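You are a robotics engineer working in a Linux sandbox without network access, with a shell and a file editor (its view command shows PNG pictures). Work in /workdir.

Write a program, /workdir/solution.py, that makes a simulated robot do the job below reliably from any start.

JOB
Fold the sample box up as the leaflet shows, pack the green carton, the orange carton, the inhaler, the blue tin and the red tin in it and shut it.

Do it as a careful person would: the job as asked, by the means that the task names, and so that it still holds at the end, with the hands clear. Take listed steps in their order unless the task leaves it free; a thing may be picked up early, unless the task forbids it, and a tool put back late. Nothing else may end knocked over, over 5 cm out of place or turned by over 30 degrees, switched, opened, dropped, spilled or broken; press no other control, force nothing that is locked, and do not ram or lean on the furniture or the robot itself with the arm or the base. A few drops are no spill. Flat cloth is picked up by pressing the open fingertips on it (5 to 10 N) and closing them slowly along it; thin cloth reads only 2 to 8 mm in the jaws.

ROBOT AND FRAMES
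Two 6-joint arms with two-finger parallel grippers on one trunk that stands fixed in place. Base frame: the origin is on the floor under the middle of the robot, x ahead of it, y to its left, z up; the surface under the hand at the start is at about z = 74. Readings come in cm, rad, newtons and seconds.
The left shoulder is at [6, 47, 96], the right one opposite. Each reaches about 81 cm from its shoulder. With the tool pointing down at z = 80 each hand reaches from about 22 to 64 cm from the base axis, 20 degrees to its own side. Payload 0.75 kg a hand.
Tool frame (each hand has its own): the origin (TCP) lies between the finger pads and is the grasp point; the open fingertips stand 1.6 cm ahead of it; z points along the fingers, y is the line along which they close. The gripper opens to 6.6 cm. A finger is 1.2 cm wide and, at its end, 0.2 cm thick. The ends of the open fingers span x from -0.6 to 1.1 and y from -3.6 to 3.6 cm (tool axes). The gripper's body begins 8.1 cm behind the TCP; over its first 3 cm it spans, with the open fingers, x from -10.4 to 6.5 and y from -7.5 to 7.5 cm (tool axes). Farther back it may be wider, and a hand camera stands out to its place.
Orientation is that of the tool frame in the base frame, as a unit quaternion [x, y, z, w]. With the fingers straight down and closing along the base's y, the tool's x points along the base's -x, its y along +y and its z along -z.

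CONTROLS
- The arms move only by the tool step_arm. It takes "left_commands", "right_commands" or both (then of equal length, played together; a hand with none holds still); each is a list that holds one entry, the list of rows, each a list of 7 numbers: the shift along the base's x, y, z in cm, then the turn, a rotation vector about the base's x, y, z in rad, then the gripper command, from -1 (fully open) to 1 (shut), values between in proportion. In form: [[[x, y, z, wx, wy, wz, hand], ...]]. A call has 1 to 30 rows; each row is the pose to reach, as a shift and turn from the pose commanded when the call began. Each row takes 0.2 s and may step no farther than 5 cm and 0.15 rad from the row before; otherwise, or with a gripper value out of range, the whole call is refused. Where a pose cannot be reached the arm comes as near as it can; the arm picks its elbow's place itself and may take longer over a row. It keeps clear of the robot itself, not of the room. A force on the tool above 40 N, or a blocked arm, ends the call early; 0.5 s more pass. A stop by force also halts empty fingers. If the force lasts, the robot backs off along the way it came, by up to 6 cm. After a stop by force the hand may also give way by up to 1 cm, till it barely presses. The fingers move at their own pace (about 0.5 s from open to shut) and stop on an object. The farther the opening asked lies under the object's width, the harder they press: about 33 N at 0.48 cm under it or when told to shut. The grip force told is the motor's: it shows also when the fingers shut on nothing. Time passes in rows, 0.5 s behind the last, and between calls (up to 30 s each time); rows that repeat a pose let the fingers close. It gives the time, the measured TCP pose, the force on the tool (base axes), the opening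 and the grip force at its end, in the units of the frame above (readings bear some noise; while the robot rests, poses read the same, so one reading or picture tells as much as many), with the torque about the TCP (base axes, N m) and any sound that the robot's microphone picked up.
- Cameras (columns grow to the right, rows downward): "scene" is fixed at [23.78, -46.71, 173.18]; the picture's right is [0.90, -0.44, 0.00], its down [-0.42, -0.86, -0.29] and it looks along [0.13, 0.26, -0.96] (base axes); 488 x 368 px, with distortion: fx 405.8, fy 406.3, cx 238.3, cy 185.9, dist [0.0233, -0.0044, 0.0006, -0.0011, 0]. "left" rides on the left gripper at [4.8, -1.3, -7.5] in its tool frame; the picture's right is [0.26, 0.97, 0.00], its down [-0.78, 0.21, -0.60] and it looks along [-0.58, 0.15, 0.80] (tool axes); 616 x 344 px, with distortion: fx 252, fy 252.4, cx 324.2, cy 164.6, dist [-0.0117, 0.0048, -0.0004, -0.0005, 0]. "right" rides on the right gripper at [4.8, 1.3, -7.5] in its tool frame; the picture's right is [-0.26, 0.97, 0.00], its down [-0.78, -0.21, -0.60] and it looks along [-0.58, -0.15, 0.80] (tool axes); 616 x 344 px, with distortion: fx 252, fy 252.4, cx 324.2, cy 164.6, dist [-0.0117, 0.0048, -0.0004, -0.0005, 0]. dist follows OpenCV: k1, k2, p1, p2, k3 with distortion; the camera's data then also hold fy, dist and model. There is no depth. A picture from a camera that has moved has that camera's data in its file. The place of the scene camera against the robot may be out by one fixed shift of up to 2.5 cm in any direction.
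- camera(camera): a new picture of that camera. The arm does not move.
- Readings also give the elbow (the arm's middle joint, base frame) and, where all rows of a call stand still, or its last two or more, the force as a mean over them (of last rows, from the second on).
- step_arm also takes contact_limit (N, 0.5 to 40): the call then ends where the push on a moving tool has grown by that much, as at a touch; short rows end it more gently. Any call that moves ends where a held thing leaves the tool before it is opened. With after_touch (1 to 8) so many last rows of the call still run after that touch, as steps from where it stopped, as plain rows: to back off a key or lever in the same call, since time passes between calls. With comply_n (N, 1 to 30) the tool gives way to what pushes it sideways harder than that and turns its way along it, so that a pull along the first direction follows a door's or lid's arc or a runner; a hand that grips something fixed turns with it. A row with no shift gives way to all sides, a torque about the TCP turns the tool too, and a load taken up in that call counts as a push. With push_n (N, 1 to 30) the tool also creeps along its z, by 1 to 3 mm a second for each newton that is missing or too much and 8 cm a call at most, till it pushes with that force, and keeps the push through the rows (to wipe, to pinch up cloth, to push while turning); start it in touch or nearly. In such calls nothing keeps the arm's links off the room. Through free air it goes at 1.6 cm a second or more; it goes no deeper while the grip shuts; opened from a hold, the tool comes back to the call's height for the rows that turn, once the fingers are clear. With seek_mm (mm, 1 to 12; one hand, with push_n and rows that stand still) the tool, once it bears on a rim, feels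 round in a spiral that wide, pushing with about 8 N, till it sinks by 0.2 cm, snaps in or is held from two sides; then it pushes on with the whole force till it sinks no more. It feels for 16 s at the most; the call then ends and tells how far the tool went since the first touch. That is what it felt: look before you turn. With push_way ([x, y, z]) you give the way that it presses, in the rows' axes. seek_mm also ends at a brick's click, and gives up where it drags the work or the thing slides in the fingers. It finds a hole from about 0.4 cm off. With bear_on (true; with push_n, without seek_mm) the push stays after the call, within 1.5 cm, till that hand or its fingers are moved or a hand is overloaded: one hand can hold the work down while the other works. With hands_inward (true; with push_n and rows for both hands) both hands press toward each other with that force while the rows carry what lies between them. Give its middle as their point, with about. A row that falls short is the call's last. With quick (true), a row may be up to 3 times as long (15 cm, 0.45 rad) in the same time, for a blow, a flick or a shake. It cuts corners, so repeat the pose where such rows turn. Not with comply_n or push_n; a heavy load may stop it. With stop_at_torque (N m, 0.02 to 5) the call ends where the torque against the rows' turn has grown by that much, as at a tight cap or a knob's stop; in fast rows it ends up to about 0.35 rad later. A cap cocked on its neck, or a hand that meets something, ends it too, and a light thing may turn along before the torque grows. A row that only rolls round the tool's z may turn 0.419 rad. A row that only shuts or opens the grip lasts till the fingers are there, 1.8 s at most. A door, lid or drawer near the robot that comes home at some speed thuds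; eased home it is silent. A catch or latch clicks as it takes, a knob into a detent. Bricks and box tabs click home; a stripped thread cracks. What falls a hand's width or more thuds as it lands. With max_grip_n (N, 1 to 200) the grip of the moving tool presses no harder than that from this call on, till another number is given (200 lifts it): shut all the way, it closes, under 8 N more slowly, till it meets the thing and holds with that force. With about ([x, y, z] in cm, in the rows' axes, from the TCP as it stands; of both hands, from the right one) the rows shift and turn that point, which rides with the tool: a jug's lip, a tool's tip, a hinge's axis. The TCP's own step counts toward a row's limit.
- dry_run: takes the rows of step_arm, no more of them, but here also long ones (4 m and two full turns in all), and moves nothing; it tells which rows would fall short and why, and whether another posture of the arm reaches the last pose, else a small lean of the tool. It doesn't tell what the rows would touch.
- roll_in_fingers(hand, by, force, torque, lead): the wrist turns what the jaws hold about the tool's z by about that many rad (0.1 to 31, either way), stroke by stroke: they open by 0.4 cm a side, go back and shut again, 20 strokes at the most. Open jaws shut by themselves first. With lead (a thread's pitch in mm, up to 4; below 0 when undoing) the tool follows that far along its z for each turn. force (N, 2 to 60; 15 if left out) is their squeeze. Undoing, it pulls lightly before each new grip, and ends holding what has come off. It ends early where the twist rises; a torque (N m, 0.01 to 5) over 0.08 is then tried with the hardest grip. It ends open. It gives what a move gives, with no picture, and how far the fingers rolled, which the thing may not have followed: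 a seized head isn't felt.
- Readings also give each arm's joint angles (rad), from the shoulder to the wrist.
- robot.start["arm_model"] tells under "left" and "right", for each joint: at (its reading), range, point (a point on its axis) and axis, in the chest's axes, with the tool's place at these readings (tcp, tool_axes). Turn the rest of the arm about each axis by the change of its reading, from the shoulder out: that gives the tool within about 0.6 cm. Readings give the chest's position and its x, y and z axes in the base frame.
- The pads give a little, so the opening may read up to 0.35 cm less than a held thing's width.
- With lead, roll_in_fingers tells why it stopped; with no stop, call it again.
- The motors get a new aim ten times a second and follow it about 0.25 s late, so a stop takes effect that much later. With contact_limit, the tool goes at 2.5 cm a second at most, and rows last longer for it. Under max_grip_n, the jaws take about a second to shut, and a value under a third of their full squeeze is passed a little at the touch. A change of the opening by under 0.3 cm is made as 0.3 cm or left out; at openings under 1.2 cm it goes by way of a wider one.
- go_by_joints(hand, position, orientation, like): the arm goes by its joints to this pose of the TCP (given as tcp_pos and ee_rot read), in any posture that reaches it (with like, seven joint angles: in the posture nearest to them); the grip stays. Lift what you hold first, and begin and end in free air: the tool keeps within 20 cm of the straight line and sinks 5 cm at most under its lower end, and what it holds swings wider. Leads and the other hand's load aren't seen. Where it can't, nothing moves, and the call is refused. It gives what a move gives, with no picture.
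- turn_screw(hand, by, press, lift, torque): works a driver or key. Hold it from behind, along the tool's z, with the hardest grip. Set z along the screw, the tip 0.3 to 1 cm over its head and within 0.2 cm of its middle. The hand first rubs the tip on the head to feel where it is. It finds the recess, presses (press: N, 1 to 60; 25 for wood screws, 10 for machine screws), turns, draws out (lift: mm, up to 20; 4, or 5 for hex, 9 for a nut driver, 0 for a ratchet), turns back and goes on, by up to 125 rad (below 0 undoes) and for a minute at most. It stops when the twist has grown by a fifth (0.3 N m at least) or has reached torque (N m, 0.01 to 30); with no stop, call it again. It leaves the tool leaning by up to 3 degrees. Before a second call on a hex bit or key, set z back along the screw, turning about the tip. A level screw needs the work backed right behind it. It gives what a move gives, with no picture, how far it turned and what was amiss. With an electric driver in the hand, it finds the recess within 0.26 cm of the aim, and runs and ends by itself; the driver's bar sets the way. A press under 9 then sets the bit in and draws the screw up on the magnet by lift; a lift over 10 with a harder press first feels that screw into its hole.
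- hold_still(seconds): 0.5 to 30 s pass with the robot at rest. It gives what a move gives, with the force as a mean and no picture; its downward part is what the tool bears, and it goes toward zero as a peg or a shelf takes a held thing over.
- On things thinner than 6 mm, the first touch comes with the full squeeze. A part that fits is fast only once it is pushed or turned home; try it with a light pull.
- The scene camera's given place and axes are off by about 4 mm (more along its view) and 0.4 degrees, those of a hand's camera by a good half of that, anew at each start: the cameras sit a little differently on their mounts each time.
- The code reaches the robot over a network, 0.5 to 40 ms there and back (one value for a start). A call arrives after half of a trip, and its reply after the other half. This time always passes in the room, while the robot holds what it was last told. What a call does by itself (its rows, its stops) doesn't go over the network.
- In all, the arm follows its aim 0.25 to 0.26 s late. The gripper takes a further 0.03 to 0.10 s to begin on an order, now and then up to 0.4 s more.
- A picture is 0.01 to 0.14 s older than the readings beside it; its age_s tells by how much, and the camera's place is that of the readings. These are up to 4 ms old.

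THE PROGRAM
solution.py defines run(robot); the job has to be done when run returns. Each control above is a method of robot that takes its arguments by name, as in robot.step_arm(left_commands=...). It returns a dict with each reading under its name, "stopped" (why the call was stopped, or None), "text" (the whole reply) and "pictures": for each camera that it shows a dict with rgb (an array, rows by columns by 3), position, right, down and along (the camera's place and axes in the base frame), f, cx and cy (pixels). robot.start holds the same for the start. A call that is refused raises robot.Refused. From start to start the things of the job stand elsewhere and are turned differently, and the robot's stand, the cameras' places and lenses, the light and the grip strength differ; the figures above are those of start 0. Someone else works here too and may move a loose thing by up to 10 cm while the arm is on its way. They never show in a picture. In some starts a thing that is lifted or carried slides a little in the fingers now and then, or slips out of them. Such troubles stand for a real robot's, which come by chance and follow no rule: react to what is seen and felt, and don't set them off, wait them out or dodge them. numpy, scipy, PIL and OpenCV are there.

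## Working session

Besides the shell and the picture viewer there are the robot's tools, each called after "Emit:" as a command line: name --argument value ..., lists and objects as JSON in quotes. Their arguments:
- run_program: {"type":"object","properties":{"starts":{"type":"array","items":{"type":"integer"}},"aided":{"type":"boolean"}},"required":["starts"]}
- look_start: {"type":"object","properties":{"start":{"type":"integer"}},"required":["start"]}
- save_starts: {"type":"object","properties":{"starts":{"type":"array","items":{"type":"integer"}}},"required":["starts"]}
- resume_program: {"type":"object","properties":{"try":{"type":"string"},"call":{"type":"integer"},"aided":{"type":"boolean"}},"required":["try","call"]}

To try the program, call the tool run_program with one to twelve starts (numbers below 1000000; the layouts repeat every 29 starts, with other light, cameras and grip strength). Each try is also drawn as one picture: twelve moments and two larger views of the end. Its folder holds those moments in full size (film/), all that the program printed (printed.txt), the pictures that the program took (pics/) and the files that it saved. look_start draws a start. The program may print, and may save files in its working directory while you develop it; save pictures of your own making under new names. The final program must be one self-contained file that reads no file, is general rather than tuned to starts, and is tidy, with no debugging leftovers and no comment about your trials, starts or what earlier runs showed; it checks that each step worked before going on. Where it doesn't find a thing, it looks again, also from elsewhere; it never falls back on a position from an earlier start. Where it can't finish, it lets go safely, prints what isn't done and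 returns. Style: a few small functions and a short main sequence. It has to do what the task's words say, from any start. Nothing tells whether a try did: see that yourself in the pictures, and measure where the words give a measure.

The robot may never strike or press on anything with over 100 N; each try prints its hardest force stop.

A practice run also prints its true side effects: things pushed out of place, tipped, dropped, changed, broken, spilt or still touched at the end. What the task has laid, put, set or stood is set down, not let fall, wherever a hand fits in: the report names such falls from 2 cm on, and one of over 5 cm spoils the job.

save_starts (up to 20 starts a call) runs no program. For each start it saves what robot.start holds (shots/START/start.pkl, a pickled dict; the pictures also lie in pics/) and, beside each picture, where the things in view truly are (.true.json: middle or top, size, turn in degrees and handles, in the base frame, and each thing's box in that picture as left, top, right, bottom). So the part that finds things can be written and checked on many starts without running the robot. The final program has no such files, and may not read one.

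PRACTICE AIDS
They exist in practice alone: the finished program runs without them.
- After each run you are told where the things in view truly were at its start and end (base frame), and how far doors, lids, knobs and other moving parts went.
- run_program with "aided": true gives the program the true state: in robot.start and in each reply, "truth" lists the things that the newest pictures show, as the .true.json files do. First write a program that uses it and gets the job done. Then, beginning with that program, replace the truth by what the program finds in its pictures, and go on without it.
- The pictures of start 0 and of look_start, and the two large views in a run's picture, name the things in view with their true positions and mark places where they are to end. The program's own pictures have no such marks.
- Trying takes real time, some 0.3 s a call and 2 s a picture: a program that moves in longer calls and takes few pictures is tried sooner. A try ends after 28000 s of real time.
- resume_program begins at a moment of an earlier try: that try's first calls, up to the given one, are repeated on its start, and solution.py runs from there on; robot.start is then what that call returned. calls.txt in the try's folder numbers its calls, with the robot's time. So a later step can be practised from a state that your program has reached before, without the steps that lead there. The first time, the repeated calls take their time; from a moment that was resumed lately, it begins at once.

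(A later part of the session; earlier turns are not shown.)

View /workdir/runs/092_start118/film.png

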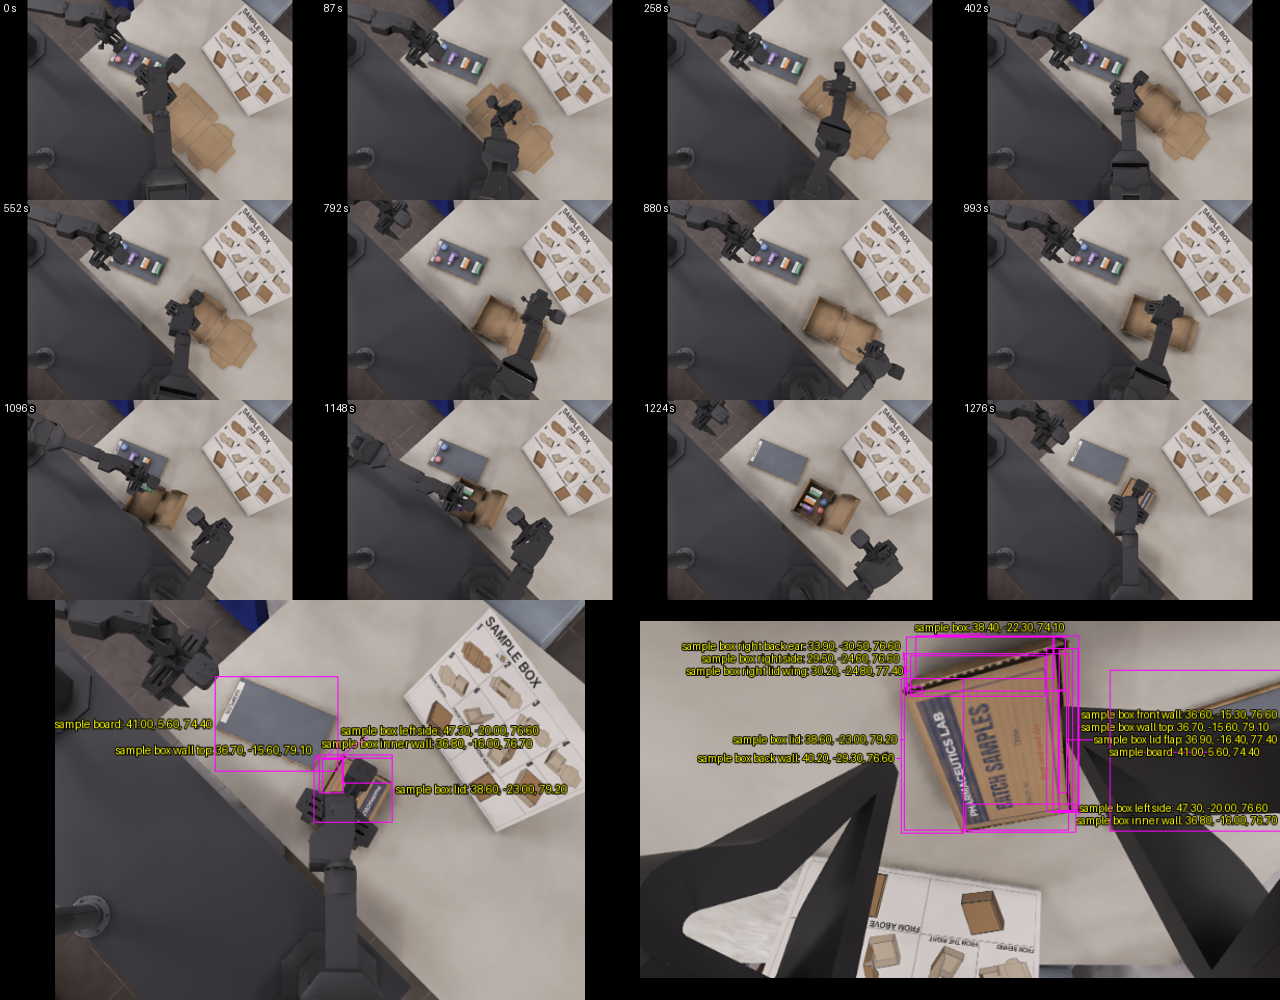

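```bash
cd /workdir/dev; python cl.py 092_start76 1345 1382 | cut -c1-210; echo; python cl.py 091_start109 1080 1100 | cut -c1-210
```

```text
1348.0 r travel n15  (0.0 -18.4 6.8) (-0.2 -18.5 6.8) w0.24 g0 F(-3 -0 4) [29.8 -11.5 -5.8 t0] front=90 top=82 inner=97 back=42 lid=24 flap=67 FS=89 FFE=90 FBE=85 FW=90 NS=89 NFE=90 NBE=88 NW=95 
1349.1 r lower_li n3  (-0.0 -13.6 6.8) (-0.3 -13.6 6.8) w0.24 g0 F(-5 -2 3) [29.8 -11.5 -5.8 t0]  
1349.8 r follow n1  (0.1 -12.7 7.3) (-0.1 -12.7 7.3) w0.24 g0 F(-0 -1 -6) [29.8 -11.5 -5.8 t0] back=48 FBE=86 
1351.2 r follow n4  (0.2 -9.5 8.7) (-0.0 -9.5 8.7) w0.24 g0 F(0 -1 -6) [29.8 -11.5 -5.8 t0] back=68 lid=28 FBE=88 
1351.9 r follow n1  (0.3 -9.5 8.9) (0.0 -9.5 8.9) w0.24 g0 F(1 -1 -6) [29.8 -11.5 -5.8 t0]  
1353.3 r follow n4  (0.2 -5.2 8.6) (-0.0 -5.2 8.6) w0.24 g0 F(-4 -6 2) [29.7 -11.5 -6.3 t0] back=90 lid=38 FBE=90 NBE=90 
1354.0 r follow n1  (0.1 -5.2 8.5) (-0.1 -5.2 8.5) w0.24 g0 F(-4 -5 0) [29.7 -11.5 -6.3 t0] lid=39 
1355.0 r follow n2  (0.2 -3.9 7.7) (-0.0 -3.9 7.7) w0.24 g0 F(-4 -6 4) [29.8 -11.5 -5.8 t0] lid=57 
1359.3 r lower_li n18  (-0.2 -9.2 5.5) (-0.2 -3.4 8.2) w6.38 g0 F(6 4 -0) [30.1 -11.6 -5.8 t0] top=83 inner=96 lid=56 
1361.1 r follow n3  (-0.3 -8.0 4.3) (-0.2 -3.3 7.4) w5.62 g1 F(1 1 3) [30.1 -11.6 -5.8 t0] lid=63 
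1361.8 r follow n1  (-0.3 -7.9 4.3) (-0.2 -3.3 7.5) w5.64 g1 F(1 2 5) [30.1 -11.6 -5.8 t0]  
1363.0 r follow n2  (-0.3 -7.7 4.0) (-0.3 -3.7 7.2) w5.10 g1 F(2 -3 6) [30.1 -11.6 -5.8 t0]  
1363.7 r follow n1  (-0.3 -7.7 4.0) (-0.2 -3.7 7.1) w5.10 g1 F(-1 -6 7) [30.1 -11.6 -5.8 t0]  
1365.7 l tuck_fla n7  (2.8 7.6 10.4) (-3.8 7.6 10.4) w6.60 g0 F(-4 6 2) [30.1 -11.5 -6.3 t0] front=89 lid=64 
1366.8 l follow n3  (3.2 6.3 9.0) (-3.4 6.2 8.9) w6.60 g0 F(-6 8 5) [30.1 -11.5 -6.3 t0] flap=78 
1367.6 l follow n1  (3.1 6.3 9.0) (-3.5 6.2 8.9) w6.60 g0 F(-4 7 3) [30.1 -11.5 -6.3 t0] front=90 flap=80 
1368.5 l follow n2  (3.4 5.8 7.8) (-3.2 5.6 7.8) w6.60 g0 F(-4 10 4) [30.1 -11.5 -6.3 t0] flap=106 
1369.3 l follow n1  (3.2 5.5 7.7) (-3.4 5.4 7.7) w6.60 g0 F(-5 10 4) [30.1 -11.5 -6.3 t0] flap=111 
1370.3 r follow n2  (-0.3 -7.8 4.3) (-0.2 -3.8 7.2) w4.98 g0 F(0 -4 -4) [30.2 -11.1 -5.7 t0] lid=63 flap=117 
1371.3 r follow n1  (-0.2 -7.8 4.5) (-0.2 -3.7 7.4) w5.00 g0 F(3 -3 -0) [30.3 -11.0 -5.7 t0] lid=61 flap=118 
1372.0 l follow n1  (2.9 5.1 6.9) (-3.7 5.0 6.9) w6.60 g0 F(1 1 2) [30.3 -11.0 -5.7 t0] lid=60 flap=116 
1373.2 r follow n2  (-0.3 -8.1 4.6) (-0.2 -3.8 7.3) w5.08 g1 F(-2 -5 5) [30.3 -10.8 -5.7 t0] lid=62 flap=114 
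1373.9 r follow n1  (-0.3 -8.0 4.6) (-0.3 -3.7 7.3) w5.04 g0 F(-1 -5 8) [30.3 -10.7 -5.1 t0] flap=116 
1374.7 l follow n1  (2.8 5.0 6.0) (-3.8 5.0 6.0) w6.60 g0 F(2 1 2) [30.3 -10.7 -5.1 t0] lid=63 flap=113 
1375.4 l follow n1  (2.8 5.0 6.0) (-3.8 5.0 6.0) w6.60 g0 F(0 1 2) [30.3 -10.7 -5.1 t0] lid=64 
1377.0 r follow n2  (-0.3 -8.0 4.5) (-0.2 -3.6 6.9) w4.98 g3 F(-5 -12 25) [30.3 -10.6 -5.1 t0] front=89 top=84 inner=95 back=91 lid=67 flap=109 FBE=92 NBE=92 
1377.7 r follow n1  (-0.3 -7.8 4.5) (-0.2 -3.5 7.0) w4.94 g1 F(-3 -11 28) [30.3 -10.6 -5.1 t0] front=90 top=85 inner=94 NBE=93 
1378.6 l tuck_fla n2  (2.8 6.7 5.8) (-3.8 6.9 6.0) w6.58 g0 F(7 -7 -15) [30.2 -10.2 -4.0 t0] front=89 back=90 flap=91 FBE=90 NBE=90 
1379.8 r follow n3  (-0.4 -7.8 4.9) (-0.2 -3.5 6.9) w4.78 g0 F(2 1 2) [30.2 -10.2 -4.0 t0] lid=68 flap=84 STOP
1380.8 l let_go n2 max_=200 (2.7 7.3 4.7) (-3.9 7.4 5.0) w6.56 g0 F(-2 1 6) [30.3 -10.1 -4.6 t0] front=90 lid=67 flap=68 
1381.5 l let_go n1  (2.5 8.2 4.2) (-4.0 8.2 4.7) w6.60 g0 F(2 -2 -2) [30.3 -10.1 -4.6 t0] front=89 

1082.7 r lower_li n18  (-0.1 -9.6 5.1) (-0.1 -3.8 7.9) w6.44 g0 F(5 6 -2) [29.7 -11.1 -5.1 t0] front=90 top=83 inner=96 back=89 lid=54 flap=73 FS=89 FFE=90 FBE=90 FW=90 NS=89 NFE=90 NBE=90 NW=93 
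1084.5 r follow n3  (0.0 -8.1 4.1) (0.0 -3.6 7.2) w5.54 g0 F(1 1 6) [29.6 -11.1 -5.1 t0] back=90 lid=61 
1085.4 r follow n2  (-0.0 -7.6 4.1) (-0.0 -3.6 7.2) w5.07 g0 F(1 -1 5) [29.6 -11.1 -5.1 t0] lid=60 
1087.3 l tuck_fla n7  (-3.3 7.6 10.2) (3.3 7.6 10.2) w6.59 g0 F(-4 7 2) [29.6 -11.1 -5.1 t0]  
1088.3 l follow n2  (-3.2 6.2 8.9) (3.4 6.2 8.9) w6.59 g0 F(-5 6 4) [29.6 -11.1 -5.1 t0] lid=61 flap=84 
1089.2 l follow n2  (-2.8 5.5 7.8) (3.7 5.5 7.9) w6.59 g0 F(-3 9 4) [29.6 -11.1 -5.1 t0] lid=62 flap=104 
1089.9 l follow n1  (-2.9 5.3 7.8) (3.7 5.3 7.8) w6.59 g0 F(-1 5 4) [29.6 -11.1 -5.1 t0] back=89 flap=108 
1090.8 r follow n2  (-0.1 -7.6 4.2) (-0.1 -3.5 7.2) w5.03 g0 F(-0 -3 -4) [29.7 -11.1 -5.1 t0] back=90 flap=111 
1091.6 l follow n1  (-3.5 5.7 7.0) (3.1 5.7 7.0) w6.59 g0 F(1 0 4) [29.7 -11.1 -5.1 t0] flap=105 
1092.3 l follow n1  (-3.6 5.7 6.8) (3.0 5.7 6.8) w6.59 g0 F(-1 2 3) [29.7 -11.1 -5.1 t0] front=89 lid=61 flap=100 
1093.2 r follow n2  (0.0 -7.8 4.5) (0.0 -3.5 7.2) w5.07 g0 F(-1 -4 2) [29.9 -10.8 -5.1 t0] flap=102 
1093.9 r follow n1  (0.1 -7.7 4.6) (0.0 -3.4 7.3) w5.03 g0 F(-0 -2 3) [29.9 -10.7 -4.6 t0] flap=103 
1094.7 l follow n1  (-3.5 5.5 6.1) (3.1 5.5 6.1) w6.59 g0 F(1 1 4) [29.9 -10.7 -4.6 t0] lid=62 flap=101 
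1096.1 r follow n2  (-0.0 -7.5 4.7) (0.0 -3.3 7.0) w4.80 g2 F(-8 -13 25) [30.0 -10.6 -4.6 t0] top=85 inner=95 back=91 lid=64 flap=99 FBE=92 NBE=92 
1096.8 r follow n1  (0.0 -7.4 4.8) (0.1 -3.2 7.1) w4.80 g1 F(-5 -11 28) [30.0 -10.6 -4.6 t0] top=86 inner=94 
1097.8 l tuck_fla n2  (-3.3 7.6 6.4) (3.3 7.5 6.3) w6.59 g0 F(7 -4 -13) [30.0 -10.6 -4.6 t0] inner=93 back=90 lid=66 flap=72 FBE=90 NBE=90 
1098.9 r follow n3  (-0.0 -7.6 4.9) (0.0 -3.2 6.8) w4.76 g0 F(2 2 0) [30.1 -10.4 -4.6 t0] lid=68 flap=65 STOP
1099.9 l let_go n2 max_=200 (-3.2 8.1 5.5) (3.4 8.1 5.4) w6.59 g0 F(-0 0 4) [30.1 -10.4 -4.6 t0] flap=66 
```

```bash
cd /workdir; cat dev/build.py; sed -n 1,58p src/p1.py; cat src/p2.py; sed -n 300,347p src/p3.py
```

```text
"""build.py final | build.py key=value ..."""
import glob,sys
src=''.join(open(f).read() for f in sorted(glob.glob('/workdir/src/p[0-9].py')))
if sys.argv[1:]!=['final']:
    cfg={}
    for a in sys.argv[1:]:
        k,v=a.split('=',1); cfg[k]=int(v) if v.isdigit() and k!='resume' else open(v[1:]).read() if v.startswith('@') else v
    src+=open('/workdir/dev/harness.py').read()+'\n\nCONFIG = %r\n'%cfg
compile(src,'solution.py','exec'); open('/workdir/solution.py','w').write(src); print(len(src.split('\n')),'lines')
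"""Folds the sample box from its flat blank, packs the five samples and shuts it.

Lengths are in cm. The box frame has u across the box, v toward its front wall and z up from the table.
"""
import re
from contextlib import suppress
from itertools import product

import cv2
import numpy as np
from numpy.linalg import inv, norm
from scipy.spatial.transform import Rotation

X, Y, Z = np.eye(3)
DEG = np.pi / 180
TABLE = 74.0


class Failed(Exception):
    pass


def need(ok, what='a move was stopped'):
    if not ok:
        raise Failed(what)


# ---------------------------------------------------------------- geometry

def rot(v):
    return cv2.Rodrigues(np.asarray(v, float))[0]


def rotvec(R):
    return Rotation.from_matrix(R).as_rotvec()


def pose(R=np.eye(3), p=(0, 0, 0)):
    T = np.eye(4)
    T[:3, :3], T[:3, 3] = R, p
    return T


def twist(d):
    return pose(rot(d[:3]), d[3:])


def shift(*p):
    return pose(p=p)


def turn(axis, angle, point):
    """The motion that turns about a line."""
    R, point = rot(np.asarray(axis) * angle), np.asarray(point, float)
    return pose(R, point - R @ point)


def lying(x, y, yaw, z=TABLE):
# ---------------------------------------------------------------- the box: u across, v toward the front wall, z up

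CARD = 0.3


def _panels():
    """name: (parent, point on the crease, crease axis, outline of the flat blank)"""
    def both(*pts):
        return list(pts) + [(-u, v) for u, v in pts[::-1]]
    P = {'base': (None, (0, 0), X, both((9.15, -7.16), (9.15, 7.16))),
         'front': ('base', (0, 7.16), X, both((9.3, 7.16), (9.3, 12.06))),
         'top': ('front', (0, 12.06), X, both((8.86, 12.06), (8.86, 12.74))),
         'inner': ('top', (0, 12.74), X, both((8.86, 12.74), (8.57, 17.43))),
         'back': ('base', (0, -7.16), -X, both((9.15, -12.04), (9.15, -7.16))),
         'lid': ('back', (0, -12.04), -X, both((8.68, -25.36), (8.68, -12.04))),
         'flap': ('lid', (0, -25.36), -X, both((7.0, -29.35), (8.17, -25.36)))}
    for s, n in ((1, 'far '), (-1, 'near ')):
        def one(*pts):
            return [(s * u, v) for u, v in pts][::s]
        P[n + 'side'] = ('base', (s * 9.15, 0), -s * Y, one((9.15, -6.83), (14.02, -6.83), (14.02, 6.83), (9.15, 6.83)))
        P[n + 'front ear'] = (n + 'side', (0, 6.83), X,
                              one((9.45, 6.83), (13.83, 6.83), (13.83, 10.8), (12.83, 12.79), (9.45, 12.79)))
        P[n + 'back ear'] = (n + 'side', (0, -6.83), -X,
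                             one((9.45, -12.49), (12.83, -12.49), (13.83, -10.5), (13.83, -6.83), (9.45, -6.83)))
        P[n + 'wing'] = ('lid', (s * 8.68, 0), -s * Y, one((8.68, -24.65), (12.74, -23.07), (12.74, -17.2), (11.69, -15.15),
                                                          (10.42, -13.51), (9.6, -13.0), (8.68, -12.75)))
        P[n + 'tab'] = ('inner', (0, 17.43), X, one((3.35, 17.41), (6.75, 17.41), (6.65, 17.73), (3.45, 17.73)))
    return P


PANELS = _panels()
NAMES = list(PANELS)
OUTLINE, STEP, LINE = range(3)


def panel_frames(angles):
    """For each panel, the motion from the flat blank (its mid-plane at z = 0) into the box frame."""
    F = []
    for (parent, point, axis, _), angle in zip(PANELS.values(), angles):
        F.append(F[NAMES.index(parent)] @ turn(axis, angle, (*point, 0)) if parent else shift(0, 0, CARD / 2))
    return np.array(F)


class Edges:
    """Points along the card's edges, creases and slots, and the faces that hide them."""

    def __init__(self):
        self.faces, self.slabs, rows = [], [], []
        self.moved_by = np.zeros((len(NAMES), len(NAMES)))
        for k, (name, (parent, point, axis, outline)) in enumerate(PANELS.items()):
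            if parent:
                self.moved_by[k] = self.moved_by[NAMES.index(parent)]
                self.moved_by[k, k] = 1
            A = np.c_[np.array(outline), np.zeros(len(outline))]
            D = np.roll(A, -1, 0) - A
            N = np.cross(D / norm(D, axis=1)[:, None], Z)
            self.faces.append((np.r_[N, [Z, -Z]], np.r_[(N * A).sum(1), CARD / 2, CARD / 2]))
            self.slabs.append(np.r_[A + Z * CARD / 2, A - Z * CARD / 2])
            for a, d, n in zip(A, D, N):
                crease = parent not in (None, 'front', 'top', 'inner') and abs(n @ axis) + abs((a - (*point, 0)) @ n) < 0.01
                count = max(1, int(norm(d) / 0.6))
                rows += [[k, *(a + d * (i + 0.5) / count + Z * up * CARD / 2), *unit(d), *n, up, crease and up > 0]
                         for i in range(count) for up in (1, -1)]
        rows += [[0, s * u, 6.45, 0.05, *X, *Y, 1, 2] for s in (1, -1) for u in np.linspace(3.8, 6.3, 5)]
        rows = np.array(rows)
        self.panel, self.point, self.along, self.out = rows[:, 0].astype(int), rows[:, 1:4], rows[:, 4:7], rows[:, 7:10]
        self.up, self.crease, self.slot = rows[:, 10], rows[:, 11] == 1, rows[:, 11] == 2

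    def cast(self, F, eye, rays):
        depth = np.full(len(rays), np.inf)
        for T, (N, offset) in zip(F, self.faces):
            N = N @ T[:3, :3].T
            slope = rays @ N.T + 1e-12
            t = (offset - N @ (eye - T[:3, 3])) / slope
            enter, leave = np.where(slope < 0, t, 0).max(1), np.where(slope > 0, t, np.inf).min(1)
            depth = np.where(enter < leave, np.minimum(depth, enter), depth)
        return depth

    def visible(self, pic, C, angles):
        """The edges that a camera at C (box frame) sees: pixels, normals, kinds, widths and Jacobians."""
        F = panel_frames(angles)
        R = F[self.panel, :3, :3]
        P, along, out = (np.einsum('nij,nj->ni', R, v) for v in (self.point, self.along, self.out))
        P += F[self.panel, :3, 3]
        eye, face = C[:3, 3], R[:, :, 2] * self.up[:, None]
        view = P - eye
        a, b, dist = (face * view).sum(1), (out * view).sum(1), norm(view, axis=1)
        line = (self.crease & (np.abs(angles[self.panel]) < 0.15) | self.slot) & (a < 0)
        q = view @ C[:3, :3]
        px = pixels(pic, q)
        i = np.flatnonzero((line | (a * b < 0) & ~self.slot) & (q[:, 2] > 2) & inside(pic, px, 4))
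        i = i[self.cast(F, eye, view[i] / dist[i, None]) > dist[i] - np.where(self.slot[i], 0.35, 0.05)]
        side = np.cross(along[i], view[i])
        slant = norm(side, axis=1)
        side *= (np.sign(((out + face)[i] * side).sum(1)) / slant)[:, None]
        tangent, across, outward = (pixels(pic, q[i] + 0.05 * v @ C[:3, :3]) - px[i] for v in (along[i], out[i], side))
        n = tangent[:, ::-1] * (-1, 1)
        n *= (np.sign((n * outward).sum(1)) / norm(n, axis=1))[:, None]
        behind = np.array([self.cast(F, eye, view[i] / dist[i, None] + side * off)
                           for off in (1 / pic['f'], 3 / pic['f'] + 0.4 / dist[i, None])])
        step = (behind > dist[i] + 0.8).all(0) & np.isfinite(behind[0])
        kind = np.select([line[i], np.isinf(behind).all(0), step], [LINE, OUTLINE, STEP], -1)
        width = np.where(kind == LINE, np.maximum(1, np.abs((across * n).sum(1)) * 2.9), 1)
        keep = (kind >= 0) & (slant > 0.25 * dist[i])
        i, n = i[keep], n[keep]
        g = pic['f'] / q[i, 2:] * np.c_[n, -(n * q[i, :2]).sum(1) / q[i, 2]]
        axes = np.array([T[:3, :3] @ p[2] for T, p in zip(F, PANELS.values())])
        points = np.array([at(T, (*p[1], 0)) for T, p in zip(F, PANELS.values())])
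        by_angle = np.einsum('nkj,nj->nk', np.cross(axes, P[i, None] - points), g @ C[:3, :3].T) * self.moved_by[self.panel[i]]
        return px[i], n, kind[keep], width[keep], np.c_[np.cross(g, q[i]), -g], by_angle, self.panel[i]


EDGES = Edges()


    return 10 + CELL * np.argmax(np.percentile(light, 60, axis=0) > 0.6)


class Sample:
    """A thing to pack: the palest shade of its hue, its parts and white label, where and how wide it is gripped, and its place."""

    def __init__(self, name, hue, parts, label, grip, width, slot):
        self.name, self.hue, self.parts, self.label = name, np.array(hue), parts, label
        self.grip, self.width, self.slot, self.round = grip, width, slot, not label
        self.points = np.vstack(parts + label)

    def layers(self, view, T):
        """Where a picture shows this thing's colour (lettering filled in) or another, where white, and its colour alone."""
        along, across = np.tensordot([self.hue, self.hue[::-1] * (-1, 1)], [view.brown + 0.1, view.green], 1) / norm(self.hue)
        colour = np.minimum(along * np.sqrt(view.light) - norm(self.hue), np.minimum(0.06 + 0.2 * along, 0.2) - np.abs(across))
        colour = np.clip(colour / 0.06, 0, 1) * (view.light > 0.2)
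        letter = 2 * int(0.5 * view.pic['f'] / norm(view.given[:3, 3] - T[:3, 3]) + 0.5) + 1
        colour = cv2.morphologyEx(colour, cv2.MORPH_CLOSE, cv2.getStructuringElement(cv2.MORPH_ELLIPSE, (letter, letter)))
        white = np.clip(view.light / 0.1 - 8, -1, 1) * (np.hypot(view.brown + 0.12, view.green) < 0.25)
        return np.dstack([colour - 0.3 * (1 - colour), white - colour, colour])

    def paint(self, draw):
        body, label = draw(*self.parts), draw(*self.label)
        return np.dstack([np.maximum(body - label, 0), 0.3 * label, body - grown(body, 9)])

    def find(self, view, T, span, room, trust):
        """Its pose within `span` of T, and how well it shows there (about 1 at best). T itself counts `trust` times as much."""
        def search(T, span, turns):
            T = lying(*T[:2, 3], heading(T), room.floor(T[:3, 3]))
            return seek([view], layers, self.paint, T, 8, span, [0] if self.round else turns)
        layers, fine = [self.layers(view, T)], range(-12, 13, 2)
        stayed, moved = search(T, 1.5, fine), search(search(T, span, range(0, 360, 15))[0], 1.5, fine)
        T, area = stayed if trust * stayed[1] > moved[1] else moved
        whole = inside(view.pic, pixels(view.pic, at(inv(view.camera()) @ T, self.points)), -6).all()
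        return T, area / np.prod(np.ptp(self.points, axis=0)[:2]) * (whole and room.before_leaflet(T[:3, 3]) > 0)


SAMPLES = (
    Sample('green carton', (-0.025, 0.055), [block((-3.1, 3.1), (-1.8, 1.8), (0, 1.8))], [block((-3.1, 3.1), (-1.7, 0.2), [1.8])],
           (0, 0), 3.6, (4.7, 1.45)),
    Sample('orange carton', (0.5, 0.025), [block((-2.8, 2.8), (-1.6, 1.6), (0, 1.8))], [block((-2.8, 2.8), (-1.5, 0.1), [1.8])],
           (0, 0), 3.2, (0.2, 1.55)),
    Sample('inhaler', (-0.1, -0.135), [block((-3.55, 2), (-2, 0.4), (0, 1.9)), block((-3.55, -1.7), (0, 2), (0.2, 1.7))],
           [block((-1.3, 1.7), (-1.4, -0.2), [1.9]), block((2.1, 3.55), (-1.5, -0.1), [1.3])], (0, -0.8), 2.4, (-4.6, 1.2)),
    Sample('blue tin', (-0.21, -0.035), [disc(1.9, (0, 1.8))], [], (0, 0), 3.8, (2.3, -4.1)),
    Sample('red tin', (0.18, -0.09), [disc(1.7, (0, 1.8))], [], (0, 0), 3.4, (-2.1, -4.8)))
```

```bash
cd /workdir && ls && wc -l src/*.py && cat dev/build.py && grep -n "debug\|share" src/*.py dev/harness.py
```

```text
a.png
b.png
dev
m.png
pics
runs
s0.png
shots
solution.py
src
start0
stats.py
stats2.py
stats3.py
  137 src/p1.py
  115 src/p2.py
  347 src/p3.py
  216 src/p4.py
  256 src/p5.py
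  189 src/p6.py
  262 src/p7.py
  183 src/p8.py
   16 src/p9.py
 1721 total
"""build.py final | build.py key=value ..."""
import glob,sys
src=''.join(open(f).read() for f in sorted(glob.glob('/workdir/src/p[0-9].py')))
if sys.argv[1:]!=['final']:
    cfg={}
    for a in sys.argv[1:]:
        k,v=a.split('=',1); cfg[k]=int(v) if v.isdigit() and k!='resume' else open(v[1:]).read() if v.startswith('@') else v
    src+=open('/workdir/dev/harness.py').read()+'\n\nCONFIG = %r\n'%cfg
compile(src,'solution.py','exec'); open('/workdir/solution.py','w').write(src); print(len(src.split('\n')),'lines')
src/p3.py:199:        """Search for the box and for the guessed angles, then fit. Gives the share of the edges met and the panels missed."""
src/p3.py:212:        """Fit new pictures, searching anew for what is missed. Nothing is kept unless the `least` share of the edges is met."""
src/p3.py:216:            share, missed = self.refit(views, guesses, fixed, turns)
src/p3.py:217:            results.append((share - 0.01 * len(results), self.x, self.P))
src/p3.py:218:            if share < 0.5 and len(turns) < 20:
src/p3.py:223:        self.share, self.x, self.P = max(results, key=lambda result: result[0])
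src/p3.py:224:        return self.share > least
src/p8.py:64:    job.debug = (lean[i], skew[i], tilt[i], end_lean[j], round(pick[i], 1), round(place[j], 1), round(roll[i, j], 1))
dev/harness.py:110:    log('look %.1f' % job.robot.t, compare(job), '| %.2f' % getattr(job.belief, 'share', 0) + ' again' * (len(job.robot.pics) > 3 and CURRENT[0] > 0))
dev/harness.py:141:    log('> take', sample.name, JOB[0].debug)
```

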